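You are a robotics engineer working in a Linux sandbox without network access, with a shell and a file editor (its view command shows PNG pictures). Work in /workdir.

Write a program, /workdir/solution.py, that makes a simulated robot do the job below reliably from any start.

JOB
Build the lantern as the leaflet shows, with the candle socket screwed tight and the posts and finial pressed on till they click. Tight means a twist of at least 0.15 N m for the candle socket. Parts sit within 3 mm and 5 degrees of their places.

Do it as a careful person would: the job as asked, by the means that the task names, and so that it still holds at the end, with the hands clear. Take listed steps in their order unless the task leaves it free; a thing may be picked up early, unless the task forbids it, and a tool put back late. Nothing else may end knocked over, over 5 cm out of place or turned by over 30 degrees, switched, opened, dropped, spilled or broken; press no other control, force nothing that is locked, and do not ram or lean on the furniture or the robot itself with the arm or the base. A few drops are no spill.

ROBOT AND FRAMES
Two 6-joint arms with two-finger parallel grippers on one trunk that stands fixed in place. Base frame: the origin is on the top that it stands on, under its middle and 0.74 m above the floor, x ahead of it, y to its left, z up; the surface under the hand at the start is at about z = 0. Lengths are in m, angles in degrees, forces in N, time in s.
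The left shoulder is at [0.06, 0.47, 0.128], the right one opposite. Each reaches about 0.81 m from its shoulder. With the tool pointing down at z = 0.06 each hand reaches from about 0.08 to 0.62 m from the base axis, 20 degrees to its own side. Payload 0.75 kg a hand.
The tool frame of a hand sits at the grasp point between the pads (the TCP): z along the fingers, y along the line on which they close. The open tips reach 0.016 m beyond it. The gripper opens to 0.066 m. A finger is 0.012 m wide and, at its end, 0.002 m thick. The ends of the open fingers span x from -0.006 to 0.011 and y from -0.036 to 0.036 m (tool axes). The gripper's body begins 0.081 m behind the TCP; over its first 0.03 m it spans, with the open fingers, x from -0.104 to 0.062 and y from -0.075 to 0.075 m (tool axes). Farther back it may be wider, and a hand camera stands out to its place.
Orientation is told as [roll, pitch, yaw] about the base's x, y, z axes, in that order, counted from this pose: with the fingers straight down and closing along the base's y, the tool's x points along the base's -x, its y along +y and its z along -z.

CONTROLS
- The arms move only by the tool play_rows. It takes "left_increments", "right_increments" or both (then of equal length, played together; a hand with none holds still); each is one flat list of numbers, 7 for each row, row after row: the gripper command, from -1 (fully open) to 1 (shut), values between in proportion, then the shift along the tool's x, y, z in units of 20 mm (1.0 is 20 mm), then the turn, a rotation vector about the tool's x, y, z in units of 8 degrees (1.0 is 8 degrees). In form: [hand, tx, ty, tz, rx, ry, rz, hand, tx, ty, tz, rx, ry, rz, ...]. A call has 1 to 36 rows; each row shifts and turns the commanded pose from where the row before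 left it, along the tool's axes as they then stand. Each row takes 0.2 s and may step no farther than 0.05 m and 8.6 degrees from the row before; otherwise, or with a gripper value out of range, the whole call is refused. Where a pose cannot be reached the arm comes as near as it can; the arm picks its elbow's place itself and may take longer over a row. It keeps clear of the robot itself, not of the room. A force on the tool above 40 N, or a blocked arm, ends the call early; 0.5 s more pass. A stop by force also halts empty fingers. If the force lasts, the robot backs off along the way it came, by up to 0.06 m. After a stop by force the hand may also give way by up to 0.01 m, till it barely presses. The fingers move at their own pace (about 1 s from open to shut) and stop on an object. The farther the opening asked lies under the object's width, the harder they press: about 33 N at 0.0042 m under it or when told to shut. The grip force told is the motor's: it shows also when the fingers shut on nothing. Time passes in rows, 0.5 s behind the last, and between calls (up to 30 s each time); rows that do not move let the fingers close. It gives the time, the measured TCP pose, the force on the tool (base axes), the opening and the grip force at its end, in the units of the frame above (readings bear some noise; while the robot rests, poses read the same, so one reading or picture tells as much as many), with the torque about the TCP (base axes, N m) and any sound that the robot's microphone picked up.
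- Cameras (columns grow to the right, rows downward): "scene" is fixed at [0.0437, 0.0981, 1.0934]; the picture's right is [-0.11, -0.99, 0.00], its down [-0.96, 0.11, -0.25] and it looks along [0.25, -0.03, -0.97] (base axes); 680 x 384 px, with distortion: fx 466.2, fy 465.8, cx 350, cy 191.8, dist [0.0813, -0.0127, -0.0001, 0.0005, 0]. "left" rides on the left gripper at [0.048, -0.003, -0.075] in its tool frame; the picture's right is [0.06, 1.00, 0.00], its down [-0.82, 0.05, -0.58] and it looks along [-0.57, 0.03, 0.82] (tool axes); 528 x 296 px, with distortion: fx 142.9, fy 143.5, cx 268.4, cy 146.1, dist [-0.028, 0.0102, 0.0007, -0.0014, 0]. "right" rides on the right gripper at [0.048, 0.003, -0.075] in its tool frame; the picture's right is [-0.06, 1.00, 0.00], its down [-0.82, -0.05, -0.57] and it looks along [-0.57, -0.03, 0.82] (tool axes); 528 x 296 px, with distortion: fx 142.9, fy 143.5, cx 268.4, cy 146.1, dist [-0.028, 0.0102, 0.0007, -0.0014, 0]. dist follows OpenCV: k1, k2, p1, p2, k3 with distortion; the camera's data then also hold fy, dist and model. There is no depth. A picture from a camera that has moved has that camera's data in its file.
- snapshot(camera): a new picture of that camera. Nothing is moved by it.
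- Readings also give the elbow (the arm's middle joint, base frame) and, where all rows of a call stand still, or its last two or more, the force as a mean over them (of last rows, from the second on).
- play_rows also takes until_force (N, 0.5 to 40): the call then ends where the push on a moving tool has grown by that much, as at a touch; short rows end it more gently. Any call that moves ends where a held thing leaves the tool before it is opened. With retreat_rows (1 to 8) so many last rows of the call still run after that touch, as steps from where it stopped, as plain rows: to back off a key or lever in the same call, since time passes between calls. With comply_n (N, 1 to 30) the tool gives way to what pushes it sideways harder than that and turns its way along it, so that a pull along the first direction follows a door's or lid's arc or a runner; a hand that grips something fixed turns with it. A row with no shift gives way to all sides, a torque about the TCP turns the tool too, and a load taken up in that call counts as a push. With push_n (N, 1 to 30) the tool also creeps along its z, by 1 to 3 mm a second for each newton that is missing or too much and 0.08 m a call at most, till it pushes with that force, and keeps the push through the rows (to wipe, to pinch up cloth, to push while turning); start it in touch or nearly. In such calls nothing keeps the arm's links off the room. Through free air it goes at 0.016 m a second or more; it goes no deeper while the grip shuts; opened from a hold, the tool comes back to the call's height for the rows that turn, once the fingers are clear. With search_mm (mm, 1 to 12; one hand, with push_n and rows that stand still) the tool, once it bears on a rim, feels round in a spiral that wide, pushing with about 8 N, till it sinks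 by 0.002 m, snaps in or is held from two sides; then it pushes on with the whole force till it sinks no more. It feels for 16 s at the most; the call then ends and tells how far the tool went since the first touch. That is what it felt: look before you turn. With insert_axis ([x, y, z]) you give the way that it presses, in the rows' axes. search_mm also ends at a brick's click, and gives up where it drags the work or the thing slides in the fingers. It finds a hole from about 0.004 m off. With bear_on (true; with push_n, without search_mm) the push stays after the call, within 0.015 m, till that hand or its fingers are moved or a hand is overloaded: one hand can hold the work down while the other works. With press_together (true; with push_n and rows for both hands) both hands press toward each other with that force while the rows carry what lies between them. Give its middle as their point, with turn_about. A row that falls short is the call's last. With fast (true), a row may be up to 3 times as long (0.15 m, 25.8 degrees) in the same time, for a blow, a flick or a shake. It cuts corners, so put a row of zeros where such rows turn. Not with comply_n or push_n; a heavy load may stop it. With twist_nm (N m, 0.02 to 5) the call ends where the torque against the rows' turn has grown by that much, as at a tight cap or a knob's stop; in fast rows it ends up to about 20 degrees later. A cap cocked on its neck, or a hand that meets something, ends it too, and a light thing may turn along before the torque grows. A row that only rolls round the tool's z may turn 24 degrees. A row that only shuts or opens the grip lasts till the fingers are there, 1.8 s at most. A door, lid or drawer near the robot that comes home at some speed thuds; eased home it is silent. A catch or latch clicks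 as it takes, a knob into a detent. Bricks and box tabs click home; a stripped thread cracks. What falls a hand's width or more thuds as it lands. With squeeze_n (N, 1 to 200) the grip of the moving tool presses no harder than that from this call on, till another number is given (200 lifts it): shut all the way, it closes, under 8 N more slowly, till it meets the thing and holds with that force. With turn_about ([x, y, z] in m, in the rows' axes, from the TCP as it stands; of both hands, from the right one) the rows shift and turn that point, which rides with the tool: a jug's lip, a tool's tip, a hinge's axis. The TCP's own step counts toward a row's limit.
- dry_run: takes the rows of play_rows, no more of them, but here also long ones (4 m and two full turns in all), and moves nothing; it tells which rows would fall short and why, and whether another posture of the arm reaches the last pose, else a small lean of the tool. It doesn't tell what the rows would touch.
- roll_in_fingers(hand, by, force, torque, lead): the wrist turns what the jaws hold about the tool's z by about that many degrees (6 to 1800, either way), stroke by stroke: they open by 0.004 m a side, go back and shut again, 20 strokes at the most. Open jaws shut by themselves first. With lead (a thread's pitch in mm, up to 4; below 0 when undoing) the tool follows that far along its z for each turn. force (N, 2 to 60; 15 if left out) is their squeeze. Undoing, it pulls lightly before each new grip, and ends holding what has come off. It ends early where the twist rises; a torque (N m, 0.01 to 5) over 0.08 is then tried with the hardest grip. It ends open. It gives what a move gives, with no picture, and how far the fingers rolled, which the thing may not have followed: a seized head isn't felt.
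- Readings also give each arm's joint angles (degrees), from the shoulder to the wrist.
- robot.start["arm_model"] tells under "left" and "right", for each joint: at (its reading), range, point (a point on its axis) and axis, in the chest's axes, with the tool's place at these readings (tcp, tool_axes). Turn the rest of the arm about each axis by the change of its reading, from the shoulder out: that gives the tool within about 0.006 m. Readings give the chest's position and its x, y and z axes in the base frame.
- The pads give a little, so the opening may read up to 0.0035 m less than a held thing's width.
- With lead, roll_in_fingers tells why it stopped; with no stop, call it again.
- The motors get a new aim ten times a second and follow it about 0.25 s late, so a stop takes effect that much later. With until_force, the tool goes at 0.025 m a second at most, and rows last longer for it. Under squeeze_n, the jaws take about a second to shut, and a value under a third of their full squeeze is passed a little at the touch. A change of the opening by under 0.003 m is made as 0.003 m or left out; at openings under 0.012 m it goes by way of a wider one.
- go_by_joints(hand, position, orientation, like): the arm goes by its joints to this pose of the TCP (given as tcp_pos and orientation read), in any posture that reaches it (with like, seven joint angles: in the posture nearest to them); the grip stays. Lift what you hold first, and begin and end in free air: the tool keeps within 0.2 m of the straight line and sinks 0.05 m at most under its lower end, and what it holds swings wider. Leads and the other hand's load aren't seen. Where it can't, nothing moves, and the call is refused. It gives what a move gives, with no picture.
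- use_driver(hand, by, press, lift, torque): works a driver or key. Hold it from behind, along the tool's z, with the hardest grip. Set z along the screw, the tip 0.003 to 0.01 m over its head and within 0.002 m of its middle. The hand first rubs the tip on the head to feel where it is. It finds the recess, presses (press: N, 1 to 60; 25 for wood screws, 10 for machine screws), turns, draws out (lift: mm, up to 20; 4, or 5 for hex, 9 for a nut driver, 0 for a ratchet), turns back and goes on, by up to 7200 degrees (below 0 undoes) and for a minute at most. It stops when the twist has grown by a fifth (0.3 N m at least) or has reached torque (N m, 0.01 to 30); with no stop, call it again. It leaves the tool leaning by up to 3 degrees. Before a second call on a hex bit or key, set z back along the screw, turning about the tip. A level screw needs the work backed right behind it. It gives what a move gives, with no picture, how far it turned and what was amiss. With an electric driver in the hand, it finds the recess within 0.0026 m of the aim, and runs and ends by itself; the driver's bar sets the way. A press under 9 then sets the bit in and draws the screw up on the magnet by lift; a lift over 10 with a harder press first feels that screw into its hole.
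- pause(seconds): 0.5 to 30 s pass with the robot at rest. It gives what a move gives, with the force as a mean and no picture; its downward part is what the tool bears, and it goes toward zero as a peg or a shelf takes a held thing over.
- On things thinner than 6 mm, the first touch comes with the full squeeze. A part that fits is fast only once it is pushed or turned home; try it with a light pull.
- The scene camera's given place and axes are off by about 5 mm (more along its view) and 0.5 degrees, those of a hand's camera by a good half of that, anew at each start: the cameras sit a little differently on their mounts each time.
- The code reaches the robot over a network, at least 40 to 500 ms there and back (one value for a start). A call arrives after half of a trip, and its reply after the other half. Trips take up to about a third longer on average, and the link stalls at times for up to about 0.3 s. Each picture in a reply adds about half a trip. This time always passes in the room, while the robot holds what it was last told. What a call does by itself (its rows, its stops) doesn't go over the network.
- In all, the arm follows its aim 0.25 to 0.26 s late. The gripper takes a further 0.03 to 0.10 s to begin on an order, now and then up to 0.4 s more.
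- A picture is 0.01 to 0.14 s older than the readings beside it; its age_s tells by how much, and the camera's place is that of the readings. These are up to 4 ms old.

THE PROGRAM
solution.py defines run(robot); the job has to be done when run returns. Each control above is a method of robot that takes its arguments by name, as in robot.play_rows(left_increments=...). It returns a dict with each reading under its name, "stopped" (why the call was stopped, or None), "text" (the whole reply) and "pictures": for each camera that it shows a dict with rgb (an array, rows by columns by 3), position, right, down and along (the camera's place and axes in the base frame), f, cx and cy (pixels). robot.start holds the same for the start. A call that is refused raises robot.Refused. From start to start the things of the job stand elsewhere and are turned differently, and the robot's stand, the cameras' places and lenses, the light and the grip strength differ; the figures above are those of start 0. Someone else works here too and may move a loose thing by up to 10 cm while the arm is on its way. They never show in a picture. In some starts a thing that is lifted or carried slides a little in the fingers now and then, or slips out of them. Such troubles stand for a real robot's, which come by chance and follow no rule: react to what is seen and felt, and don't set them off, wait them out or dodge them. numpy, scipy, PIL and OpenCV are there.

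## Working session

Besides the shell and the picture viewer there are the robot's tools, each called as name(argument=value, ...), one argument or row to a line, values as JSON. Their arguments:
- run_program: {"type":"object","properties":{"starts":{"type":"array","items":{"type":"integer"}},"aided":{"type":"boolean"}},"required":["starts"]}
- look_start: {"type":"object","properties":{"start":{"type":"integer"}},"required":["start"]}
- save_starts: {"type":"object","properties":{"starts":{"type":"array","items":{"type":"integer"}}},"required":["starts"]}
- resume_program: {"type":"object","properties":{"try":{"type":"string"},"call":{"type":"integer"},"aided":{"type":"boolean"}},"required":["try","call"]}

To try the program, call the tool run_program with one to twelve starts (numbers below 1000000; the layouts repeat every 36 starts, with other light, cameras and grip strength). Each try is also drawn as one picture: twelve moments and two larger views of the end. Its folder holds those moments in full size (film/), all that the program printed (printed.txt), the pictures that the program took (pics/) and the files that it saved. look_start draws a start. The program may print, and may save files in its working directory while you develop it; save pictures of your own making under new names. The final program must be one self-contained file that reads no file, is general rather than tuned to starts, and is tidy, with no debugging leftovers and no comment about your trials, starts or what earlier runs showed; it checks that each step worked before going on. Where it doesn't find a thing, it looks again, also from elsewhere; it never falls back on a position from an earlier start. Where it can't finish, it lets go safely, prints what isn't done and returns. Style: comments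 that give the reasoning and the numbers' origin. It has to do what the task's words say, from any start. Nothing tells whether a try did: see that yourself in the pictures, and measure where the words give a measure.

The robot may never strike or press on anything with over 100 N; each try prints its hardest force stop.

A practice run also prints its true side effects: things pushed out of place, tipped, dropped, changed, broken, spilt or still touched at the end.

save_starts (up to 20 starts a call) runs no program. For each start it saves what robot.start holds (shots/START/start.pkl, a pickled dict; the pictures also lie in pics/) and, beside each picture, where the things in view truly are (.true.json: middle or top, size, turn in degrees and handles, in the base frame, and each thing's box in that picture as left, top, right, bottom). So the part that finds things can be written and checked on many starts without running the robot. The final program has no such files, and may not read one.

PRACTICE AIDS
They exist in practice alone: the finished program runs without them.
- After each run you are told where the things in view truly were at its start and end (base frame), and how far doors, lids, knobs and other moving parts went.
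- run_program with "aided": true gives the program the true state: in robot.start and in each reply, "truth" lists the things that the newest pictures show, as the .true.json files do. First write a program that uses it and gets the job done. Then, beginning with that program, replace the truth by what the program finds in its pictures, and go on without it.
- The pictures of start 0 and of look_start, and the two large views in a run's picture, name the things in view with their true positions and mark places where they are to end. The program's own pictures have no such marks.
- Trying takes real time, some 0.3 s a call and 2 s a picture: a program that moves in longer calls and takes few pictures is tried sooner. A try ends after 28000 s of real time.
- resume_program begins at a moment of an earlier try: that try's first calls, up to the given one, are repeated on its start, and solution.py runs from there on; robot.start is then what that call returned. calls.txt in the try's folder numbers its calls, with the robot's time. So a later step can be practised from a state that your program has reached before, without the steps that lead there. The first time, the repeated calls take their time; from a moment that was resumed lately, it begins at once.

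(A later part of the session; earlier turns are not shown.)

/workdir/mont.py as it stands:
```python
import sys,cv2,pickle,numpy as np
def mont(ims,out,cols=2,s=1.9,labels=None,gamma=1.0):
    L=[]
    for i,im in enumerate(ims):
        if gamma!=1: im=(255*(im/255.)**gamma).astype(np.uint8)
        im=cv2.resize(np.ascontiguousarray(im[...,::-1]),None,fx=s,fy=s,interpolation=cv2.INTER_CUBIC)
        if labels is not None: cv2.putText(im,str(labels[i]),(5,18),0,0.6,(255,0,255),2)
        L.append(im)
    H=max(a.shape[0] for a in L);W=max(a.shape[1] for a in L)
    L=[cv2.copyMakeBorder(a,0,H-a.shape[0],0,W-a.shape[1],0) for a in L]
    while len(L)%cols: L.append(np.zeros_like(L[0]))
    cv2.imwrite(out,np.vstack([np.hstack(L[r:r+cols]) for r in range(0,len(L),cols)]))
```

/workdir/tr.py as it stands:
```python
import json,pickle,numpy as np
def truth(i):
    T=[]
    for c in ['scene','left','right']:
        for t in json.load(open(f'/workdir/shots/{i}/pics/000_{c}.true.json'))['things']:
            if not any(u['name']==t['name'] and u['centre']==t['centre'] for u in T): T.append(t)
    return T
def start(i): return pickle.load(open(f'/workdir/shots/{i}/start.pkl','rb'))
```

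```bash
cd /workdir; cat src/40_motion.py
```

```text
# ---------------------------------------------------------------------------------- keeping clear

OPEN = 66 * MM


@functools.lru_cache(None)
def finger_balls(width):
    """Balls (x, y, z, radius) that fill the two tapering fingers, in the tool frame."""
    balls = []
    for z in (15, 10, 3, -6, -18, -32, -48, -62):
        radius = np.interp(z, (-55, -35, -15, 5, 16), (25, 23, 15.5, 7, 2)) / 2
        near, far = np.interp(z, (-62, -40, 16), (26, 20, 8.3)), np.interp(z, (-55, 16), (-28, -1.5))
        for x, side in itertools.product(np.linspace(far + 0.7 * radius, near - 0.7 * radius, 3), (1, -1)):
            balls.append((x, side * (width / MM / 2 + radius), z, radius))
    return np.array(balls) * MM


# Rail, motor housing, camera and wrist, as the other hand's camera shows them, and 3 mm more.
HAND_BALLS = np.array([(x, y, -84, 16) for x in (-18, 10) for y in range(-63, 64, 18)]
                      + [(x, y, z, 19) for x in (-45, -72, -101) for y in (-11, 11) for z in (-105, -122)]
                      + [(52, 0, -81, 15), (38, 0, -104, 15)] + [(0, 0, z, 46) for z in (-130, -165, -200)]) * MM
FOREARM_BALLS = np.array([(0, 0, z, 36 if 90 < z < 200 else 52) for z in range(0, 281, 40)]) * MM
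UPPER_ARM_BALLS = np.array([(0, 0, z, 52) for z in range(130, 311, 45)]) * MM


def load_balls(shape, frame):
    """Points all over a held shape, as balls without a radius."""
    points = []
    for middle, half in shape.bulk:
        size = half if len(half) == 3 else half[[0, 0, 1]]
        grid = np.array(list(itertools.product(*(np.linspace(-1, 1, 2 + int(h / 0.012)) for h in size))))
        if len(half) == 2:
            grid[:, :2] = unit(grid[:, :2])
        points.append(middle + size * grid[np.abs(grid).max(axis=1) > 0.7])
    return np.pad(carry(frame, np.vstack(points)), ((0, 0), (0, 1)))


class Room:
    """Tells how far one arm stays from the table and from a list of (shape, pose) pairs."""

    def __init__(self, world, hand, things, width, load=None):
        self.world, self.hand = world, hand
        self.bulk = [(carry(frame, middle), frame[:3, :3], half) for shape, frame in things
                     for middle, half in shape.bulk]
        fingers = finger_balls(round(width, 3))
        self.balls = UPPER_ARM_BALLS, FOREARM_BALLS, np.vstack([HAND_BALLS, fingers] + ([] if load is None else [load]))
        self.radius = np.vstack(self.balls)[:, 3]
        # The fingers' place is known much better than the outline of the rest, so their gaps count threefold.
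        self.gain = np.ones(len(self.radius))
        first = len(UPPER_ARM_BALLS) + len(FOREARM_BALLS) + len(HAND_BALLS)
        self.gain[first:first + len(fingers)] = 3

    def clearance(self, joints):
        """The least gap for each row of joints; gaps over 5 cm are not told apart."""
        frames = self.world.links(self.hand, np.atleast_2d(joints))
        points = np.concatenate([balls[:, :3] @ frame[:, :3, :3].transpose(0, 2, 1) + frame[:, None, :3, 3]
                                 for balls, frame in zip(self.balls, frames)], axis=1)
        gap, flat = points[..., 2].flatten(), points.reshape(-1, 3)
        squares = np.square(flat).sum(axis=1)
        for middle, axes, half in self.bulk:
            near = np.flatnonzero(squares - 2 * flat @ middle + middle @ middle < (np.linalg.norm(half) + 0.1) ** 2)
            local = np.abs((flat[near] - middle) @ axes)
            beyond = (local if len(half) == 3 else np.c_[np.hypot(local[:, 0], local[:, 1]), local[:, 2]]) - half
            distance = np.linalg.norm(np.maximum(beyond, 0), axis=1) + np.minimum(beyond.max(axis=1), 0)
            gap[near] = np.minimum(gap[near], distance)
        return np.minimum(((gap.reshape(points.shape[:2]) - self.radius) * self.gain).min(axis=1), 0.05)

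    def route(self, start, goal):
        """Joint waypoints from start to goal: straight if that is free, else up and over."""
        def lifted(joints, height):
            return np.clip(solve(self.hand, raised(forward(self.hand, joints), height)), JOINT_LOW, JOINT_HIGH)

        def trials():
            yield [start, goal]
            for up, down in sorted(itertools.product((0, 0.03, 0.07, 0.12, 0.18), repeat=2), key=sum)[1:]:
                yield [start, lifted(start, up), lifted(goal, down), goal]
            random = self.world.random
            for count in range(400):
                ends = lifted(start, random.uniform(0, 0.12)), lifted(goal, random.uniform(0, 0.12))
                ways = np.linspace(*ends, 3 + count % 2)[1:-1]
                ways = ways + random.normal(size=ways.shape) * (18, 14, 14, 25, 20, 25) * DEG * (0.5 + count / 300)
                yield [start, ends[0], *np.clip(ways - (0, 10 * DEG, 0, 0, 0, 0), JOINT_LOW, JOINT_HIGH), ends[1], goal]

        # In mid-air the arm cuts corners and trails by a centimetre or two; near the ends it may
        # be as close to things as the ends themselves are.
        ends = self.clearance(np.array([start, goal]))
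        best, shortfall = None, np.inf
        for count, trial in enumerate(trials()):
            path = np.vstack([start, *between(trial, 2.5 * DEG)])
            gone = np.cumsum(np.append(0, np.linalg.norm(np.diff(path, axis=0), axis=1))) * 0.3
            wanted = np.minimum(0.022, np.minimum(ends[0] + 0.25 * gone, ends[1] + 0.25 * (gone[-1] - gone)))
            gaps = self.clearance(path)
            short = (wanted - gaps).max() + (gaps < np.minimum(ends.min() - MM, 4 * MM)).any()
            if short < shortfall:
                best, shortfall = trial, short
            if shortfall < (2 + count / 25) * MM:
                return best
        raise Trouble(f"the {self.hand} arm has no free way")


def between(waypoints, step):
    """Rows of joints, no more than a step apart, that lead from the first waypoint through the rest."""
    return [row for a, b in zip(waypoints, waypoints[1:]) if np.abs(b - a).max() > 1e-6
            for row in np.linspace(a, b, 1 + int(np.ceil(np.abs(b - a).max() / step)))[1:]]


# ---------------------------------------------------------------------------------- moving

def lag(joints):
    """How far friction keeps each joint behind its command, as moves to and fro show it. The
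    shoulder's grows with the load as the arm stretches out."""
    return np.array([0.33 * DEG, 0.52 * DEG + 0.0068 * joints[1], 0.42 * DEG, 0.05 * DEG, 0.05 * DEG, 0.25 * DEG])


def sides(change):
    """The side to which each joint's command leads for a move: none where it hardly has to turn."""
    return np.clip(change / (0.12 * DEG), -1, 1)


class Arms:
    """Drives the arms to true poses, through their readings' errors and their joints' friction."""

    def __init__(self, robot, world):
        self.robot, self.world = robot, world
        self.reply = robot.start
        self.opening = dict.fromkeys(HANDS, OPEN)
        self.aim = dict(world.joints)       # the commanded joints, as far as they are known

    def call(self, control, **arguments):
        try:
            self.reply = getattr(self.robot, control)(**arguments)
        except self.robot.Refused as refusal:
            raise Trouble(f"{control} was refused: {refusal}") from None
        for hand in HANDS:
            self.world.read_joints(hand, solve(hand, read_pose(self.reply, hand)))
            self.world.width[hand] = self.reply[hand + "_width"]
        return self.reply

    def play(self, hand, aims, **options):
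        """Plays one row for each row of joints, or more where the step is too long for one."""
        rows, last = [], forward(hand, self.aim[hand])
        for tool in forward(hand, np.array(aims)):
            step = inverse(last) @ tool
            shift, twist = step[:3, 3], spin_of(step[:3, :3])
            count = int(max(np.linalg.norm(shift) / 0.048, np.linalg.norm(twist) / (8.4 * DEG))) + 1
            rows += [[1 - 2 * self.opening[hand] / OPEN, *(shift @ spin(twist * k / count) / count / 0.02),
                      *(twist / count / (8 * DEG))] for k in range(count)]
            last = tool
        for first in range(0, len(rows), 36):
            self.call("play_rows", **{hand + "_increments": np.ravel(rows[first:first + 36]).tolist()}, **options)
            if self.reply["stopped"]:
                break
        self.aim[hand] = self.world.joints[hand] if self.reply["stopped"] or "push_n" in options else aims[-1]
        return self.reply

    def room(self, hand):
        world, load = self.world, self.world.load(hand)
        return Room(world, hand, world.scene([OTHER[hand]], [load]), max(world.width[hand], self.opening[hand]),
                    None if load is None else load_balls(load.shape, load.local))

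    def free(self, reply):
        if reply["stopped"]:
            raise Trouble(f"a move was cut short: {reply['stopped']}")

    def arrive(self, hand, route, tool, trust):
        """Plays a route and ends it from half a degree beyond the friction's reach, with every joint
        turning as it will when the tool sinks. The lag is then known, and with it the command;
        trust is how much this one reading counts in that, as each move has some noise of its own."""
        goal = route[-1]
        change = self.world.joints_for(hand, raised(tool, -0.01)) - goal
        way, behind = np.where(change > -0.02 * DEG, 1, -1), lag(goal)
        rest = goal + sides(change) * behind
        rows = between(route[:-1] + [goal - way * (behind + 0.5 * DEG)], 6 * DEG)
        self.free(self.play(hand, rows + rows[-1:] + [goal + way * behind] * 2 + [rest]))
        self.aim[hand] = rest + trust * (self.world.joints[hand] - goal)

    def travel(self, hand, tool):
        """Goes to a pose round whatever is in the way, ready to sink from there."""
        goal = self.world.joints_for(hand, tool)
        if joint_room(goal) < -3 * DEG:
            raise Trouble(f"the {hand} arm does not reach")
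        self.arrive(hand, self.room(hand).route(self.world.joints[hand], goal), tool, 1.0)

    def settle(self, hand, tool, near, point=(0, 0, 0)):
        """Moves to a pose close by, again and again until a point of the tool is near enough to its aim."""
        for count in range(5):
            error = carry(self.world.pose(hand), point) - carry(tool, point)
            if np.linalg.norm(error * (1, 1, 0.5)) < near * (1 + count / 8) and miss(self.world.pose(hand), tool)[1] < DEG:
                return
            self.arrive(hand, [self.aim[hand], self.world.joints_for(hand, tool)], tool, 0.6)

    def line(self, hand, tool, step):
        """Rows straight to a pose, each joint's command leading by its lag."""
        start = self.world.pose(hand)
        twist = np.append(tool[:3, 3] - start[:3, 3], spin_of(tool[:3, :3] @ start[:3, :3].T))
        length = np.linalg.norm(twist[:3])
        count = int(length / step) + 1
        path = self.world.joints_for(hand, np.array([nudged(start, twist * k / count) for k in range(count + 1)]))
        return [joints + sides((joints - before) * count * min(0.01 / max(length, 1e-4), 1)) * lag(joints)
                for before, joints in zip(path, path[1:])]

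    def slide(self, hand, tool, step=8 * MM, **options):
        rows = self.line(hand, tool, step)
        return self.play(hand, rows + rows[-1:], **options)

    def rise(self, hand, height):
        self.free(self.slide(hand, raised(self.world.pose(hand), height), 12 * MM))

    def press(self, hand, force, rows=5, **options):
        """Pushes straight down with a force, whatever way the tool leans."""
        down = -forward(hand, self.aim[hand])[2, :3]
        return self.play(hand, [self.aim[hand]] * rows, push_n=force, insert_axis=down.tolist(), **options)

    def grip(self, hand, opening, **options):
        self.opening[hand] = opening
        return self.play(hand, [self.aim[hand]] * 3, **options)
```

```bash
cd /workdir; cat src/50_plan.py src/70_job.py
```

```text
# ---------------------------------------------------------------------------------- choosing grips

Plan = collections.namedtuple("Plan", "cost hand part grip goal")
# grips: (cost, tool pose on the part); width: of the part between the pads; opening: of the fingers
# round it; squeeze in N; lift: what frees it from where it stands; stroke: its way into its place.
Handling = collections.namedtuple("Handling", "grips width opening squeeze lift stroke")
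ALL_ROUND = np.arange(24) * 15 * DEG
SQUARE = np.arange(4) * 90 * DEG
STANDOFF = 50 * MM      # how far over a grip the free travel ends: the fingers then clear every part
HOVER = 25 * MM         # and how far over the start of a stroke


def pinches(point, depth, headings, leans, middle=2.5):
    """Grips with the fingertips so many mm past a point. Upright ones are preferred: they see and
    press best. The fingers' middle lies 2.5 mm along the tool's x."""
    return [((lean / 40) ** 2 * (1.5 if lean < 0 else 1),
             pose(np.array(point) * MM, tool_axes(towards, lean * DEG)) @ pose(np.array([-middle, 0, depth - 16]) * MM))
            for towards in headings for lean in leans]


def pane_grips():
    return [(cost + abs(along) / 40, grip) for along in (0, 14, -14, 26, -26)
            for cost, grip in pinches((along, 0, 119), 11, SQUARE[::2], range(-40, 71, 10))]


def frame_grips():
    """Across a bar, as deep as the table allows."""
    grips = []
    for side, along, lean in itertools.product(SQUARE, (0, 18, -18), range(-35, 56, 10)):
        low = 2.2 + 5 * np.cos(lean * DEG) + 5 * abs(np.sin(lean * DEG))
        grips += [(cost + abs(along) / 30, pose(axes=turn(2, side)) @ grip)
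                  for cost, grip in pinches((along, 56, low), 5, SQUARE[::2], [lean])]
    return grips


def righting_grips(height, depth):
    """Grips on a lying part that lean by 90 degrees less once it stands; an even split is preferred."""
    return [(((abs(lean) - 40) / 40) ** 2, grip) for lean in range(-90, 91, 5) if abs(lean) >= 25
            for _, grip in pinches((0, 0, height), depth, SQUARE[::2], [lean])]


def handling(grips, width, spare, squeeze, lift, stroke):
    return Handling(grips, width * MM, min((width + 2 * spare) * MM, OPEN), squeeze, lift * MM, stroke * MM)


DISH = handling(pinches((0, 0, 11), 8.3, ALL_ROUND, (0, 12, -12, 24)), 55, 6, 15, 25, 17)
LYING_SOCKET = handling(righting_grips(29, 8), 28.5, 7, 200, 30, 5)
# Screwing turns the hand round its own axis, which has to be the socket's.
SOCKET = handling(pinches((0, 0, 30), 9, ALL_ROUND, [0], middle=0), 28.5, 7, 200, 25, 15)
CANDLE = handling(pinches((0, 0, 44), 11, ALL_ROUND, (0, 15, -15, 30, 45)), 20, 8, 15, 25, 20)
POST = handling(pinches((0, 0, 114), 14, SQUARE, range(-30, 61, 10)), 23, 6, 200, 30, 15)
PANE = handling(pane_grips(), 4, 7, 200, 40, 131)
FRAME = handling(frame_grips(), 32, 7, 200, 25, 12)
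ROOF = handling(pinches((0, 0, 60), 8, ALL_ROUND, range(-30, 61, 10)), 32, 7, 200, 25, 13)
FINIAL = handling(righting_grips(19.4, 8), 28, 7, 200, 30, 12)


def turned(frame, headings, cost=0.0):
    """Goals that differ by a turn about their upright axis."""
    return [(cost, frame @ pose(axes=turn(2, towards))) for towards in headings]


def strain(room, tools, heights):
    """A cost for each tool pose, also raised by some heights: 0 where the joints and the gaps are
    roomy, growing as either gets tight, infinite where it cannot be done."""
    _, first, back = np.unique(tools.reshape(-1, 16).round(4) + 0.0, axis=0, return_index=True, return_inverse=True)
    distinct = tools.reshape(-1, 4, 4)[first]
    joints = np.array([room.world.joints_for(room.hand, raised(distinct, height)) for height in heights])
    spare = joint_room(joints).min(axis=0)
    # The wrist must not have to swing over on the way up.
    spare[np.abs(joints[-1] - joints[0]).max(axis=1) > 70 * DEG] = -1
    gap = np.where(spare > 0, 0.05, -1.0)
    for rows in joints:
        some = np.flatnonzero(gap > 0)
        if len(some):
            gap[some] = np.minimum(gap[some], room.clearance(rows[some]))
    cost = (np.maximum(1 - spare / (10 * DEG), 0) * 1.5 + np.maximum(1 - gap / (5 * MM), 0) * 4
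            + np.maximum(1 - gap / (15 * MM), 0) + np.square(joints[0][:, [3, 5]] / (170 * DEG)).sum(axis=1) * 0.4)
    # A stretched arm is sluggish and turns each move's noise into a wide swing of elbow and wrist.
    cost += np.maximum((75 * DEG - joints[:, :, 2].min(axis=0)) / (25 * DEG), 0) ** 2
    return np.where(gap > 0, cost, np.inf)[back.ravel()].reshape(tools.shape[:-2])


def choose(world, part, how, goals, hands=HANDS):
    """The hand, grip and goal that take a part to one of its goals with the least strain."""
    grip_cost, grips = (np.array(column) for column in zip(*how.grips))
    goal_cost, frames = (np.array(column) for column in zip(*goals))
    best = Plan(np.inf, None, part, None, None)
    for hand in hands:
        here = Room(world, hand, world.scene(()), how.opening)
        taking = grip_cost + strain(here, world.pose(part) @ grips, (0, STANDOFF / 2, STANDOFF))
        usable = np.flatnonzero(taking < best.cost)
        if len(usable):
            there = Room(world, hand, world.scene((), [part]), how.opening)
            total = (taking[usable] + goal_cost[:, None]
                     + strain(there, frames[:, None] @ grips[usable], (0, how.stroke, max(how.stroke + HOVER, STANDOFF))))
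            goal, grip = np.unravel_index(total.argmin(), total.shape)
            if total.min() < best.cost:
                best = Plan(total.min(), hand, part, grips[usable[grip]], frames[goal])
    return best


def viewpoints(world, hand, point, ranges, rises):
    """Tool poses all round a point whose camera has it just past the fingertips, with their headings."""
    tools, headings = [], []
    for towards, distance, rise in itertools.product(ALL_ROUND, ranges, rises):
        axes = tool_axes(towards, (68 - rise) * DEG)
        sight = turn(2, towards) @ turn(1, rise * DEG)[:, 0]
        tools.append(pose(point - distance * sight - axes @ world.seat[hand][:3, 3], axes))
        headings.append(towards)
    return np.array(tools), np.array(headings)


def lookout(world, plan, how):
    """A pose from which the idle hand sees the part go into its place. The working hand's camera
    judges distance poorly, so a view across its own is best. None if there is no such pose."""
    hand, idle = plan.hand, OTHER[plan.hand]
    taking, placing = world.pose(plan.part) @ plan.grip, plan.goal @ plan.grip
    stops = [taking, raised(taking, STANDOFF), placing, raised(placing, how.stroke + HOVER + 10 * MM)]
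    worker = [world.arm(hand, world.joints_for(hand, tool)) for tool in stops]
    over = raised(plan.goal, how.stroke)
    things = world.scene([hand]) + sum(worker, []) + [(plan.part.shape, raised(over, HOVER))]
    room = Room(world, idle, things, OPEN)
    tools, headings = viewpoints(world, idle, over[:3, 3], (0.2, 0.25, 0.3), (12, 25, 40))
    joints = world.joints_for(idle, tools)
    cost = strain(room, tools, [0]) + np.cos(headings - heading(placing[:3, 1]) + np.pi / 2) ** 2 * 1.5
    cost += np.linalg.norm(tools[:, :3, 3] - over[:3, 3], axis=1) * 6
    cost += np.minimum(np.abs(joints - world.joints[idle]).sum(axis=1) / (120 * DEG), 0.6)
    marks = load_balls(plan.part.shape, over)[:, :3]
    marks = marks[np.argsort(marks[:, 2])[:len(marks) // 2]]
    screens = world.scene((), [plan.part]) + world.arm(hand, world.joints_for(hand, over @ plan.grip))
    best = np.inf, None
    for index in np.argsort(cost)[:40]:
        if cost[index] >= best[0]:
            break
        eye = (tools[index] @ world.seat[idle])[:3, 3]
        hidden = np.mean(first_hits(screens, eye, unit(marks - eye))[0] < np.linalg.norm(marks - eye, axis=1))
        total = cost[index] + 4 * hidden + max(1 - room.clearance(joints[index])[0] / 0.04, 0) * 4
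        if total < best[0]:
            best = total, tools[index]
    return best[1]


# Where each part belongs, in the frame of what carries it.
DISH_PLACE = pose((0, 0, BASE_TOP))
SOCKET_PLACE = pose((0, 0, BASE_TOP + 2 * MM))
CANDLE_PLACE = pose((0, 0, 21 * MM))
POST_PLACES = [pose((POST_OFFSET * x, POST_OFFSET * y, BASE_TOP)) for x, y in CORNERS]
PANE_PLACES = [pose(axes=turn(2, side)) @ pose((POST_OFFSET, 0, BASE_TOP), turn(2, 90 * DEG)) for side in SQUARE]
FRAME_PLACE = pose((0, 0, BASE_TOP + 130 * MM))
ROOF_PLACE = pose((0, 0, 0.5 * MM))
FINIAL_PLACE = pose((0, 0, 67.5 * MM))
# The leaflet's order of the panes, and their order round the lantern, anticlockwise from above.
PANES = ("green", "blue", "red", "yellow")
PANES_ROUND = ("red", "yellow", "blue", "green")
# ---------------------------------------------------------------------------------- the job

def doubt(shift, tilt=0.0, yaw=0.0, rise=None):
    """A pose's uncertainty from mm across and up, and degrees of tilt and yaw."""
    return np.array([shift * MM] * 2 + [(shift if rise is None else rise) * MM] + [tilt * DEG] * 2 + [yaw * DEG])


# Between flat pads a part can slide along them and swivel, but hardly anything else.
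SLIDING = np.array([1 * MM, 0.15 * MM, 1 * MM, 0.25 * DEG, 1.5 * DEG, 0.25 * DEG])


class Job:
    def __init__(self, robot):
        self.robot = robot
        self.world = world = World(robot.start)
        self.arms = Arms(robot, world)
        self.base, self.dish, self.socket, self.candle, self.frame, self.roof, self.finial = (
            world.add(name, shape()) for name, shape in (
                ("base", base_shape), ("dish", dish_shape), ("socket", socket_shape), ("candle", candle_shape),
                ("frame", frame_shape), ("roof", roof_shape), ("finial", finial_shape)))
        self.holder, self.rack, self.shelves, self.leaflet = (
            world.add(name, shape()) for name, shape in (
                ("holder", holder_shape), ("rack", rack_shape), ("shelves", shelves_shape), ("leaflet", leaflet_shape)))
        self.posts = [world.add(f"post{index}", post_shape()) for index in range(4)]
        self.panes = {colour: world.add(colour, pane_shape(colour)) for colour in PANES}
        self.fingers = world.add("fingers", None)

    # ------------------------------------------------------------------------------ looking

    def snapshot(self, camera):
        picture = Picture(camera, self.robot.snapshot(camera=camera)["pictures"][camera])
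        if camera in HANDS:
            self.world.read_joints(camera, solve(camera, picture.given @ inverse(self.world.seat[camera])))
        return picture

    def see_fingers(self, picture):
        world, hand = self.world, picture.camera
        self.fingers.shape = finger_shape(world.width[hand])
        world.put(self.fingers, np.eye(4), doubt(0.25, 0.15, 0.15), hand)
        world.observe(picture, self.fingers, [OTHER[hand]])
        self.fingers.local = None

    def look(self, camera, *bodies):
        """Takes a picture and learns from the bodies in it; tells how well each one matched."""
        picture = self.snapshot(camera)
        return {body: self.world.observe(picture, body) for body in bodies if body.local is not None}

    # ------------------------------------------------------------------------------ handling

    def plan(self, part, how, goals):
        plan = choose(self.world, part, how, goals)
        if plan.hand is None:
            raise Trouble(f"no grip takes the {part.name} to its place")
        return plan

    def take(self, plan, how):
        world, arms, hand, part = self.world, self.arms, plan.hand, plan.part
        idle = lookout(world, plan, how)
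        if idle is not None and miss(world.pose(OTHER[hand]), idle)[0] > 10 * MM:
            arms.opening[OTHER[hand]] = OPEN
            arms.travel(OTHER[hand], idle)
        arms.opening[hand] = how.opening
        arms.travel(hand, raised(world.pose(part) @ plan.grip, STANDOFF))
        self.look(hand, self.base, part)
        arms.settle(hand, raised(world.pose(part) @ plan.grip, STANDOFF), 1.5 * MM)
        arms.free(arms.slide(hand, world.pose(part) @ plan.grip))
        self.look(hand, part)
        arms.grip(hand, 0, squeeze_n=how.squeeze)
        if not how.width - 4 * MM < world.width[hand] < how.width + 1.5 * MM:
            raise Trouble(f"the fingers shut to {world.width[hand] / MM:.1f} mm on the {part.name}")
        world.hand_over(part, hand, doubt(0.6, 0.6, 0.6))
        arms.rise(hand, how.lift)

    def line_up(self, part, how, carrier, place, *marks):
        """Brings a held part to just over its place, by eye."""
        world, arms, hand = self.world, self.arms, part.parent

        def tool(height):
            return raised(world.pose(carrier) @ place, height) @ inverse(part.local)

        arms.travel(hand, tool(how.stroke + HOVER))
        world.loosen(part, 2 * SLIDING)
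        for near in (2.0 * MM, 0.9 * MM):
            for camera in (hand, OTHER[hand]):
                self.look(camera, self.base, *marks, part)
            arms.settle(hand, tool(how.stroke + 4 * MM), near, part.local[:3, 3])
        return tool

    def let_go(self, part, how, carrier):
        world, arms, hand = self.world, self.arms, part.parent
        arms.grip(hand, how.opening)
        world.hand_over(part, carrier, doubt(1, 1, 1))
        arms.rise(hand, STANDOFF)
        self.look(hand, self.base, part)

    def fit(self, part, how, carrier, places, *marks, push=None):
        world, arms = self.world, self.arms
        plan = self.plan(part, how, [(cost, world.pose(carrier) @ place) for cost, place in places])
        place = inverse(world.pose(carrier)) @ plan.goal
        self.take(plan, how)
        tool = self.line_up(part, how, carrier, place, *marks)
        arms.slide(plan.hand, tool(-2 * MM), 3 * MM)
        if push:
            arms.press(plan.hand, push)
        world.loosen(part, SLIDING)
        self.look(OTHER[plan.hand], self.base, part)
        self.look(plan.hand, self.base, part)
        return plan, place
```

```bash
cd /workdir; cat src/dev.py src/exp.py dev_env.py
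```

```text
# ======== DEV HOOKS ========
import pickle, os, time, json
SHORT={'lantern base':'base','drip dish':'dish','lantern candle':'candle','candle socket':'socket','roof finial':'finial','tin roof':'roof','top frame':'frame','post holder':'holder','pane holder':'rack','grooved post':'post'}
DEV=dict(n=0,k=0,truth=None)
np.set_printoptions(linewidth=200,suppress=True,precision=2)
import builtins
def print(*a,**k):
    k.pop('flush',None)
    if os.path.exists('/workdir/NOTES.md') and '/runs/' in os.getcwd():
        with open('log.txt','a') as f: builtins.print(*a,file=f,**k)
    else: builtins.print(*a,**k)
class Spy:
    def __init__(s,robot): s.r=robot;s.start=robot.start;s.Refused=robot.Refused
    def __getattr__(s,name):
        def f(**k):
            DEV['n']+=1
            r=getattr(s.r,name)(**k)
            if 'truth' in r: DEV['truth']=r['truth']
            if name!='snapshot':
                h=k.get('hand') or ('left' if 'left_increments' in k else 'right')
                o={a:(np.round(b,2).tolist() if isinstance(b,list) else b) for a,b in k.items() if 'incre' not in a and a!='hand'}
                extra={a:b for a,b in r.items() if not any(t in a for t in('tcp_pos','orientation','force','torque','width','joint','elbow','chest','text','time','truth','pictures','stopped'))}
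                print('  #%d t%.0f %s %s rows%d %s F%s w%.1f g%.0f %s %s'%(DEV['n'],r['time'],name[:4],h[0],len(k.get(h+'_increments',[]))//7,o or '',np.round(r.get(h+'_mean force',r[h+'_contact_force'])).astype(int),r[h+'_width']*1e3,r[h+'_grasp_force'],r['stopped'] or '',extra or ''))
                with open('texts.txt','a') as t: t.write('#%d %s\n%s\n'%(DEV['n'],name,r['text']))
            return r
        return f
def state_of(job):
    w=job.world;nm=lambda p:p if p is None or isinstance(p,str) else '@'+p.name
    return dict(state=w.state.copy(),spread=w.spread.copy(),bodies={k:(nm(b.parent),b.local) for k,b in w.bodies.items()},joints=dict(w.joints),width=dict(w.width),
      arms={k:dict(getattr(job.arms,k)) for k in('aim','opening')},n=DEV['n'],k=DEV['k'],memo=getattr(job,'memo',None))
def restore(job,S):
    w=job.world;w.state,w.spread=S['state'].copy(),S['spread'].copy();w.joints.update(S['joints']);w.width.update(S['width'])
    for k,(p,l) in S['bodies'].items(): w.bodies[k].parent=w.bodies[p[1:]] if p and p[0]=='@' else p;w.bodies[k].local=l
    for k,v in S['arms'].items(): getattr(job.arms,k).update(v)
    if S.get('memo') is not None: job.memo=S['memo']
    DEV['n'],DEV['k']=S['n'],S['k']
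def checkpoint(job,name):
    pickle.dump(state_of(job),open('cp_%s.pkl'%name,'wb'));print('== checkpoint',name,'call',DEV['n'],'cpu %.0f'%time.process_time(),flush=True)
_snap=Job.snapshot
def snap(self,camera):
    data=self.robot.snapshot(camera=camera)
    picture=Picture(camera,data['pictures'][camera])
    if camera in HANDS: self.world.read_joints(camera,solve(camera,picture.given@inverse(self.world.seat[camera])))
    DEV['k']+=1;os.makedirs('looks',exist_ok=True)
    pickle.dump((camera,data['pictures'][camera],state_of(self),data.get('truth')),open('looks/%03d.pkl'%DEV['k'],'wb'))
    return picture
Job.snapshot=snap
_look=Job.look
def look(self,camera,*bodies,**k):
    w=self.world;before={b:(b.local.copy()) for b in bodies if b.local is not None}
    r=_look(self,camera,*bodies,**k)
    print('  look%d %s'%(DEV['k'],camera[0]),' '.join('%s:%s'%(b.name,'-' if v is None else '%.2f(%.1fmm %.1fd)'%(v,miss(before[b],b.local)[0]/MM,miss(before[b],b.local)[1]/DEG)) for b,v in r.items() if b in before))
    pickle.dump(state_of(self),open('looks/%03d_after.pkl'%DEV['k'],'wb'))
    return r
Job.look=look
def twist_txt(a,b): return '%s mm %s deg'%((a[:3,3]-b[:3,3])/MM,spin_of(a[:3,:3]@b[:3,:3].T)/DEG)
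for _n in('travel','slide'):
    def _w(f,n):
        def g(self,hand,tool,*a,**k):
            n0=DEV['n'];r=f(self,hand,tool,*a,**k)
            if DEV['n']>n0: print('     %s err'%n,twist_txt(self.world.pose(hand),tool))
            return r
        return g
    setattr(Arms,_n,_w(getattr(Arms,_n),_n))
_plan=Job.plan
def plan(self,part,how,goals,*a,**k):
    p=_plan(self,part,how,goals,*a,**k);lean=lambda T:int(round(np.arccos(np.clip(-T[2,2],-1,1))/DEG*(1 if T[2,0]<=1e-6 else -1)))
    print('PLAN',part.name,p.hand,'lean',lean(self.world.pose(part)@p.grip),lean(p.goal@p.grip),'cost %.1f'%p.cost);return p
Job.plan=plan

_arrive=Arms.arrive
def arrive(self,hand,route,tool,trust):
    _arrive(self,hand,route,tool,trust)
    if trust<1: print('     arrive err',twist_txt(self.world.pose(hand),tool))
Arms.arrive=arrive
# ======== EXPERIMENT ========
def truth_survey(job):
    import sys;sys.path.insert(0,'/workdir')
    import dev_env as D, feas
    i=int(os.getcwd().split('start')[-1].split('_')[0]);cwd=os.getcwd();os.chdir('/workdir');W=feas.world(i);os.chdir(cwd)
    w=job.world
    for k,b in W.bodies.items():
        w.put(w.bodies[k],W.pose(b),doubt(2,0.05,2,0.2) if k[:4]!='post' and k not in PANES else doubt(2,1,2,0.3))
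    job.look('scene',job.base,job.frame,job.holder)
    base=w.pose(job.base)[:3,3]
    for h in HANDS:
        pic=job.snapshot(h);job.see_fingers(pic)
        job.look(h,job.base,job.frame,job.holder)
    job.arms.travel('right',pose((0.25,-0.35,0.3),tool_axes(0.5,0.3)))
    for h,az in(('left',-1),('right',1)):
        for a,lean in((0,0),(60,25),(110,10),(60,45)):
            R=tool_axes(az*a*DEG,lean*DEG);p=base+(0,0,0.27 if lean<30 else .25)-0.12*np.array([R[0,2],R[1,2],0])+(0,-az*0.1,0)
            try: job.arms.travel(h,pose(p,R))
            except Trouble as e: print(e);continue
            job.look(h,job.base,job.frame,job.holder,job.dish,job.socket,job.finial,job.candle,job.roof,*job.posts,*job.panes.values())
        job.arms.travel(h,pose((0.25,-az*0.35,0.3),tool_axes(az*0.5,0.3)))
    print({h:w.state[w.offset[h]]/DEG for h in HANDS})
def report(job,part,carrier,place): print('  RESULT',part.name,twist_txt(job.world.pose(part),job.world.pose(carrier)@place))
def s_dish(job):
    plan,place=job.fit(job.dish,DISH,job.base,turned(DISH_PLACE,ALL_ROUND));report(job,job.dish,job.base,place)
    job.let_go(job.dish,DISH,job.base);report(job,job.dish,job.base,place)
def s_stand(job):
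    plan,place=job.fit(job.socket,LYING_SOCKET,job.base,sum((turned(P,ALL_ROUND) for P in PANE_PLACES),[]));report(job,job.socket,job.base,place)
    job.let_go(job.socket,LYING_SOCKET,job.base);report(job,job.socket,job.base,place)
def s_screw(job):
    a=job.arms
    plan,place=job.fit(job.socket,SOCKET,job.base,turned(SOCKET_PLACE,ALL_ROUND),job.dish);report(job,job.socket,job.base,place)
    checkpoint(job,'onstud')
    a.press(plan.hand,6,search_mm=4);job.look(OTHER[plan.hand],job.base,job.socket);report(job,job.socket,job.base,place)
    for _ in range(2):
        r=a.call('roll_in_fingers',hand=plan.hand,by=1080,force=25,torque=0.2,lead=1.5);print(r['text'][:600])
        job.world.loosen(job.socket,3*SLIDING);job.look(OTHER[plan.hand],job.base,job.socket);report(job,job.socket,job.base,place)
    a.aim[plan.hand]=job.world.joints[plan.hand];job.let_go(job.socket,SOCKET,job.base);report(job,job.socket,job.base,place)
STEPS=[('survey',truth_survey),('dish',s_dish),('stand',s_stand),('screw',s_screw)]
RESUME=None
def run(robot):
    robot=Spy(robot);steps=STEPS
    if RESUME:
        robot.start=pickle.load(open('/workdir/runs/%s/start.pkl'%RESUME[0],'rb'));job=Job(robot);restore(job,pickle.load(open('/workdir/runs/%s/cp_%s.pkl'%RESUME[:2],'rb')))
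        steps=STEPS[[n for n,_ in STEPS].index(RESUME[2]):]
    else: job=Job(robot)
    pickle.dump({k:v for k,v in robot.start.items()},open('start.pkl','wb'))
    for name,f in steps:
        f(job);checkpoint(job,name)
import glob as _g, pickle, sys, time
for _f in sorted(_g.glob('/workdir/src/[0-9]*.py')): exec(compile(open(_f).read(),_f,'exec'))
from mont import mont
from tr import truth,start
np.set_printoptions(linewidth=200,suppress=True,precision=4)
def draw(W,pic,bodies,s=3,crop=None,gamma=0.8,scene=None,flip=True,box=False):
    im=cv2.resize((255*(pic.rgb/255.)**gamma).astype(np.uint8),None,fx=s,fy=s,interpolation=cv2.INTER_CUBIC)
    allp=[]
    for b in bodies:
        if b.local is None: continue
        e=Edges(pic,W.camera(pic.camera)[0],b.shape,W.pose(b),scene or W.scene())
        for u,sg,cr in zip(e.pixel,e.signed,e.crease):
            cv2.circle(im,tuple(np.round(((u+0.5)*s-0.5)*8).astype(int)),9,(0,255,0) if sg else (0,255,255) if cr else (255,0,255),-1,cv2.LINE_AA,3);allp.append(u)
    if box and allp:
        c=(np.min(allp,0)+np.max(allp,0))/2;x0,y0=np.clip(c-box/2,0,pic.size-box).astype(int);crop=(x0,y0,x0+box,y0+box)
    if crop: im=im[crop[1]*s:crop[3]*s,crop[0]*s:crop[2]*s]
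    return im[::-1,::-1] if flip and pic.camera!='scene' else im

def qof(r,h): return np.radians(np.array(r[h+'_joint angles'])[[0,1,3,4,5,6]])
SHORT={'lantern base':'base','drip dish':'dish','lantern candle':'candle','candle socket':'socket','roof finial':'finial','tin roof':'roof','top frame':'frame','post holder':'holder','pane holder':'rack','grooved post':'post'}
def shape_of(n):
    if n.startswith('post'): return post_shape()
    if n in('red','green','blue','yellow'): return pane_shape(n)
    return globals()[n+'_shape']()
def true_poses(T):
    if isinstance(T,dict): T=list(T.values())
    out={};k=0
    for t in T:
        n=SHORT.get(t['name'],t['name'].split()[0]);c=np.array(t['centre']);R=turn(2,t['yaw']*DEG);z0=t['foot_top_z'][0]
        if n in('tack','leaflet') or n not in list(SHORT.values())+['red','green','blue','yellow']: continue
        if n=='post': n='post%d'%k;k+=1;z0+=0.014
        if n in('socket','finial'):
            R=turn(2,t['yaw']*DEG+LYING[n])@turn(1,t['tilt']*DEG);out[n]=pose(c-R[:,2]*t['size'][2]/2,R)
        else: out[n]=pose([c[0],c[1],z0],R)
    C=[out[k] for k in('green','blue','red','yellow') if k in out]
    if 'rack' not in out and len(C)==4: out['rack']=pose(np.mean([c[:3,3] for c in C],0)*(1,1,0),C[0][:3,:3])
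    if 'holder' in out and k<4:
        for i in range(4): out['post%d'%i]=out['holder']@pose([POST_SLOTS[i],0,0.024])
    return out
LYING={'socket':np.pi,'finial':np.pi}
def true_world(S,T,sig=(.5*MM,.5*MM,.3*MM,.1*DEG,.1*DEG,.4*DEG)):
    W=World(S)
    for n,P in true_poses(T).items(): W.put(W.add(n,shape_of(n)),P,sig)
    return W
def set_arm(W,r,pic=None):
    for h in HANDS:
        P=read_pose(r,h)
        if pic is not None and pic.camera==h: P=pic.given@inverse(W.seat[h])
        W.read_joints(h,solve(h,P));W.width[h]=r[h+'_width']
def add_furniture(W,pic=None):
    b=W.add('shelves',shelves_shape());l=W.add('leaflet',leaflet_shape())
    if pic is None: return
    def scan(body,frames,sig):
        best=(-1,None)
        for F in frames:
            W.put(body,F,sig);e=Edges(pic,W.camera('scene')[0],body.shape,F,W.scene())
            if len(e)<30: continue
            e.keep(np.random.permutation(len(e))[:200])
            g=np.arange(-.026,.027,.002);tr=np.array([(x,y,0,0,0,0) for x in g for y in g])
            s=e.score(pic.tint,e.pixel+np.einsum('nij,tj->tni',e.motion,tr),1.25)
            if s.max()>best[0]: best=(s.max(),nudged(F,tr[s.argmax()]))
        W.put(body,best[1],sig);return best[0]
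    a=scan(l,[pose([x,y,0],turn(2,a*DEG)@turn(1,30*DEG)) for x in np.arange(.35,.61,.05) for y in np.arange(-.05,.26,.05) for a in(-3,0,3)],[.003,.003,0,0,0,.02])
    c=scan(b,[pose([x,y,0]) for x in(.49,.54,.59) for y in np.arange(-.05,.21,.05)],[.003,.003,0,0,0,0])
    return a,c
```

```bash
cd /workdir; cat feas.py cal4.py fd.py lk.py tr.py mont.py; ls runs; ls shots/9 shots/9/pics
```

```text
from dev_env import *
import os
def lean_of(T): 
    z=T[:3,2];l=np.arccos(-z[2])/DEG;return int(round(l*(1 if T[2,0]<=1e-6 else -1)))
def world(i):
    f=f'shots/{i}/world.pkl'
    S=start(i);W=true_world(S,truth(i))
    if os.path.exists(f):
        add_furniture(W);P=pickle.load(open(f,'rb'))
        for k in P: W.put(W.bodies[k],P[k],[.003]*2+[0]*4)
    else:
        pic=Picture('scene',S['pictures']['scene']);[W.observe(pic,W.bodies[k]) for k in('base','frame') if k in W.bodies]
        print(add_furniture(W,pic),end=' ');pickle.dump({k:W.pose(W.bodies[k]) for k in('shelves','leaflet')},open(f,'wb'))
    return W
if __name__=='__main__':
  for i in map(int,sys.argv[1:]):
    W=world(i);B=W.bodies;out=[];t=time.time()
    print(i,W.pose(B['shelves'])[:2,3].round(3),W.pose(B['leaflet'])[:2,3].round(3),end=' ')
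    if 'base' not in B: print('nobase');continue
    base=W.pose(B['base'])
    def do(name,how,goals,final=None,keep=True):
        if name not in B: out.append(name[:3]+':?');return 0
        p=choose(W,B[name],how,goals)
        if keep: out.append('%s:%s'%(name[:3],'XXX' if p.hand is None else '%s%d/%d(%.1f)'%(p.hand[0],lean_of(W.pose(B[name])@p.grip),lean_of(p.goal@p.grip),p.cost)))
        B[name].local=p.goal if p.hand else goals[0][1]
        return p.cost
    do('dish',DISH,turned(base@DISH_PLACE,ALL_ROUND))
    do('socket',LYING_SOCKET,sum((turned(base@P,ALL_ROUND) for P in PANE_PLACES),[]))
    do('socket',SOCKET,turned(base@SOCKET_PLACE,ALL_ROUND))
    do('candle',CANDLE,turned(base@SOCKET_PLACE@CANDLE_PLACE,ALL_ROUND))
    for k in range(4): do('post%d'%k,POST,turned(base@POST_PLACES[k],SQUARE))
    if all(k in B for k in PANES):
        home={k:B[k].local for k in PANES};costs=[]
        front=int(np.argmin([(base@P)[0,3] for P in PANE_PLACES]))
        for r in list(range(4))+[None]:
            for k in PANES: B[k].local=home[k]
            rr=np.argmin(costs) if r is None else r
            c=sum(do(k,PANE,turned(base@PANE_PLACES[(front+rr+PANES_ROUND.index(k))%4],SQUARE[::2]),keep=r is None) for k in PANES)
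            if r is not None: costs.append(c)
        out.append(str(np.round(costs,0)))
    do('frame',FRAME,turned(base@FRAME_PLACE,SQUARE))
    do('roof',ROOF,turned(base@FRAME_PLACE@ROOF_PLACE,SQUARE))
    do('finial',FINIAL,turned(base@FRAME_PLACE@ROOF_PLACE@FINIAL_PLACE,ALL_ROUND))
    print(' '.join(out),'%.0fs'%(time.time()-t),flush=True)
from lk import *
np.set_printoptions(precision=1)
def grav(h,q):
    F=links(h,q+np.vstack([np.zeros(6),1e-6*np.eye(6)]))
    c=lambda k,p:(F[k][:,:3,:3]@np.array(p)+F[k][:,:3,3])[:,2]
    U=0.8*c(0,(.02,0,.2))+0.65*c(1,(0,0,.15))+0.85*c(2,(-0.015,0,-.11))
    return (U[1:]-U[0])/1e-6*9.81
def feats(h,q,seat,mode):
    J=jacobian(h,q);T=forward(h,q);C=T@seat;Lv=lever(C[:3,3]-T[:3,3]);J=Lv@J;g=grav(h,q)
    F={'q':J*World.OFFSET,'m':both(T[:3,:3])*World.MOUNT,'sag':J*g/np.array([1,4,2,.5,.5,.1])*DEG,'bl':J*np.tanh(g/np.array([1,.3,.2,.08,.08,.02]))*.5*DEG,
       'gain':J*(q-np.array([60,0,90,0,70,0])*DEG)*.01,'ecc':np.hstack([J*np.sin(q),J*np.cos(q)])*.4*DEG,'foot':lever(C[:3,3]-SHOULDER[h])*np.r_[[2*MM]*3,[.3*DEG]*3],'len':np.vstack([np.c_[links(h,q)[0][:3,0],links(h,q)[0][:3,2],links(h,q)[1][:3,2],links(h,q)[0][:3,1]],np.zeros((3,4))])*2*MM,'ft':np.eye(6)[:,:3]*2*MM,'tool':Lv@both(T[:3,:3])*np.r_[[2*MM]*3,[2*DEG]*3]}
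    return np.hstack([F[k] for k in mode.split('+')])
DATA={r:pickle.load(open(rundir(r)+'/cal3.pkl','rb')) for r in sys.argv[1:]}
for mode in('q+m','q+m+sag','q+m+gain','q+m+foot','q+m+ft','q+m+len','q+m+foot+len','q+m+foot+sag'):
  print(mode)
  for r,D in DATA.items():
    for h in HANDS:
      A=[];Y=[];C=[]
      for cam,q,F,cov,sh,given,seat,n in D:
        if cam!=h or sum((x or 0)>.7 for x in sh)<2: continue
        G=forward(h,q)@seat;A.append(feats(h,q,seat,mode));Y.append(np.r_[F[:3,3]-G[:3,3],spin_of(F[:3,:3]@G[:3,:3].T)]);C.append(cov+np.diag(np.r_[[.4*MM]*3,[.08*DEG]*3])**2)
      w=np.ones(len(A));I=[np.linalg.inv(c) for c in C]
      for it in range(5):
        H=np.eye(A[0].shape[1])+sum(k*a.T@c@a for a,c,k in zip(A,I,w));x=np.linalg.solve(H,sum(k*a.T@c@y for a,c,y,k in zip(A,I,Y,w)))
        E=np.array([y-a@x for a,y in zip(A,Y)]);chi=np.array([e@c@e for e,c in zip(E,I)]);w=1/(1+chi/20)
      ev=(20*np.log(1+chi/20)).sum()+x@x+np.linalg.slogdet(H)[1]
      print(' ',r[4:],h[0],len(A),'ev %.0f'%ev,(E.std(0)*np.r_[[1e3]*3,[573]*3]),'dq',x[:6]*World.OFFSET/DEG,x[12:])
# refit shape dims from the looks of runs: python3 fd.py
from lk import *
from scipy.spatial import cKDTree
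src=open('fitdims.py').read();exec(src[src.index('def dense'):])
import inspect
def views(runs,name,near=0.3,pick=None,held=None):
    V=[]
    for rn in runs:
        run=rundir(rn);N=len([f for f in os.listdir(run+'/looks') if 'after' not in f])
        cal={d[-1]:d for d in pickle.load(open(run+'/cal3.pkl','rb'))} if os.path.exists(run+'/cal3.pkl') else {}
        for n in range(1,N+1):
            if not os.path.exists(run+'/looks/%03d.pkl'%n) or (pick and not pick(n)): continue
            if n not in cal and not os.path.exists(run+'/looks/%03d_after.pkl'%n): continue
            job,pic,T=load(run,n,True);w=job.world
            if pic.camera=='scene': continue
            cam=w.camera(pic.camera)[0]
            if n in cal:
                cam=cal[n][2]
                for k,v in true_poses(T).items():
                    if k[:4]!='post' and k not in PANES and k!='rack': w.bodies[k].local=v
            for b in w.bodies.values():
                if (b.name==name or (name=='post' and b.name[:4]=='post') or (name=='pane' and b.name in PANES)) and b.local is not None and np.linalg.norm(w.pose(b)[:3,3]-cam[:3,3])<near:
                    if held is None or held==(b.parent in HANDS): V.append((pic,cam,w.scene(without=[b]),w.pose(b),b.name,(rn,n)))
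    return V
def fit(V,make,names,vs=(0.8,0.4),sig=1.5,reaches=(2.5,2,1.5,1.5),fixed={}):
    D0={k:v.default for k,v in inspect.signature(make).parameters.items()};D0.update(fixed)
    p0=np.array([D0[k] for k in names],float);p=p0.copy();vt=np.zeros((len(V),6));sv=np.r_[[vs[0]*MM]*3,[vs[1]*DEG]*3];m=len(p)
    mk=lambda p,nm:make(*([nm] if 'colour' in D0 else []),**{**fixed,**dict(zip(names,p))})
    for reach in reaches:
        S={nm:[mk(p+0.05*np.eye(m+1)[k,1:],nm) for k in range(m+1)] for nm in set(v[4] for v in V)};R=[]
        for j,(pic,cam,scene,frame,nm,_) in enumerate(V):
            sh=S[nm][0];F=nudged(frame,vt[j]);e=Edges(pic,cam,sh,F,scene+[(sh,F)])
            if len(e)<15: continue
            off,tr=e.measure(reach);J=np.einsum('ni,nij->nj',e.normal,e.motion);eye=carry(inverse(F),cam[:3,3])
            pts0,dr0=dense(sh,eye);i0=cKDTree(np.c_[pts0,dr0*0.01]).query(np.c_[e.local,e.along*0.01])[1]
            D=np.stack([(((dense(s2,eye)[0][i0]-pts0[i0])@F[:3,:3].T)*J[:,:3]).sum(1)/0.05 for s2 in S[nm][1:]],1)
            R.append((j,D,J,off,tr/.3**2/max(1,tr.sum()/40),tr))
        x=np.zeros(m);y={r[0]:np.zeros(6) for r in R}
        for _ in range(5):
            H=np.eye(m)/sig**2;g=-(p-p0)/sig**2;K={}
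            for j,D,J,off,w,tr in R:
                w=w/(1+((off-D@x-J@y[j])/(.25*reach))**2);Hj=np.linalg.inv(J.T@(w[:,None]*J)+np.diag(sv**-2.));C=D.T@(w[:,None]*J);gj=J.T@(w*off)-vt[j]/sv**2
                H+=D.T@(w[:,None]*D)-C@Hj@C.T;g+=D.T@(w*off)-C@Hj@gj;K[j]=(Hj,C,gj)
            x=np.linalg.solve(H,g);y={j:Hj@(gj-C.T@x) for j,(Hj,C,gj) in K.items()}
        p+=x
        for j in y: vt[j]+=y[j]
    sh=[np.mean((np.abs(off-D@x-J@y[j])<.8)&(tr>.35)) for j,D,J,off,w,tr in R]
    print(make.__name__,len(R),' '.join('%s=%.2f(%.2f)'%a for a in zip(names,p,np.sqrt(np.diag(np.linalg.inv(H))))),'share %.2f'%np.mean(sh),flush=True)
    return [(V[j],mk(p,V[j][4]),nudged(V[j][3],vt[j])) for j in y]
def show(R,k=8,size=450):
    class B: shape=None
    R=sorted(R,key=lambda r:np.linalg.norm(r[2][:3,3]-r[0][1][:3,3]));R=R[::max(1,len(R)//(2*k))][:k]
    ims=[overlay([(v[0],v[1],v[2])],B,sh,[F],size)[0] for v,sh,F in R];mont(ims,'v/a.png',4,1,[str(r[0][5]) for r in R])
# python3 lk.py RUN n1,n2,... body1,body2 [box] [after]
from dev_env import *
exec(open('src/dev.py').read())
def load(run,n,after=False):
    class R:
        start=pickle.load(open(run+'/start.pkl','rb'));Refused=Exception
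    job=Job(R);cam,data,S,T=pickle.load(open(run+'/looks/%03d.pkl'%n,'rb'))
    if after and os.path.exists(run+'/looks/%03d_after.pkl'%n): S=pickle.load(open(run+'/looks/%03d_after.pkl'%n,'rb'))
    restore(job,S);return job,Picture(cam,data),T
def rundir(x): return sorted(_g.glob('runs/%s*'%x))[0]
import glob as _g
if __name__=='__main__':
    run=rundir(sys.argv[1]);ims=[];ns=[int(x) for x in sys.argv[2].split(',')];box=int(sys.argv[4]) if len(sys.argv)>4 else 0
    for n in ns:
        job,pic,T=load(run,n,not(len(sys.argv)>5 and sys.argv[5]=='b'));w=job.world
        B=[w.bodies[b] for b in sys.argv[3].split(',') if b in w.bodies]
        s=max(1,min(6,(1800//min(len(ns),3))//box)) if box else (3 if len(ns)==1 else 2)
        im=draw(w,pic,B,s=s,box=False,flip=False)
        if box:
            b=B[-1];c=pic.pixels(carry(inverse(w.camera(pic.camera)[0])@w.pose(b),np.vstack(b.shape.corners).mean(0)))
            x0,y0=np.clip(c-box/2,0,pic.size-box).astype(int);im=im[y0*s:(y0+box)*s,x0*s:(x0+box)*s]
        ims.append(im[::-1,::-1] if pic.camera!='scene' else im)
    mont(ims,'v/a.png',cols=min(len(ns),3) if box else 1 if len(ns)<3 else 2,s=1 if box or len(ns)<3 else 0.85,labels=ns)
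import json,pickle,numpy as np
def truth(i):
    T=[]
    for c in ['scene','left','right']:
        for t in json.load(open(f'/workdir/shots/{i}/pics/000_{c}.true.json'))['things']:
            if not any(u['name']==t['name'] and u['centre']==t['centre'] for u in T): T.append(t)
    return T
def start(i): return pickle.load(open(f'/workdir/shots/{i}/start.pkl','rb'))
import sys,cv2,pickle,numpy as np
def mont(ims,out,cols=2,s=1.9,labels=None,gamma=1.0):
    L=[]
    for i,im in enumerate(ims):
        if gamma!=1: im=(255*(im/255.)**gamma).astype(np.uint8)
        im=cv2.resize(np.ascontiguousarray(im[...,::-1]),None,fx=s,fy=s,interpolation=cv2.INTER_CUBIC)
        if labels is not None: cv2.putText(im,str(labels[i]),(5,18),0,0.6,(255,0,255),2)
        L.append(im)
    H=max(a.shape[0] for a in L);W=max(a.shape[1] for a in L)
    L=[cv2.copyMakeBorder(a,0,H-a.shape[0],0,W-a.shape[1],0) for a in L]
    while len(L)%cols: L.append(np.zeros_like(L[0]))
    cv2.imwrite(out,np.vstack([np.hstack(L[r:r+cols]) for r in range(0,len(L),cols)]))
003_start0
004_start0
005_start30
005_start9
006_start0
007_start9
008_start9
009_start9
010_start9
011_start9
012_start22
012_start9
013_start9
014_start9
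shots/9:
pics
start.pkl
world.pkl

shots/9/pics:
000_left.json
000_left.png
000_left.true.json
000_right.json
000_right.png
000_right.true.json
000_scene.json
000_scene.png
000_scene.true.json
```

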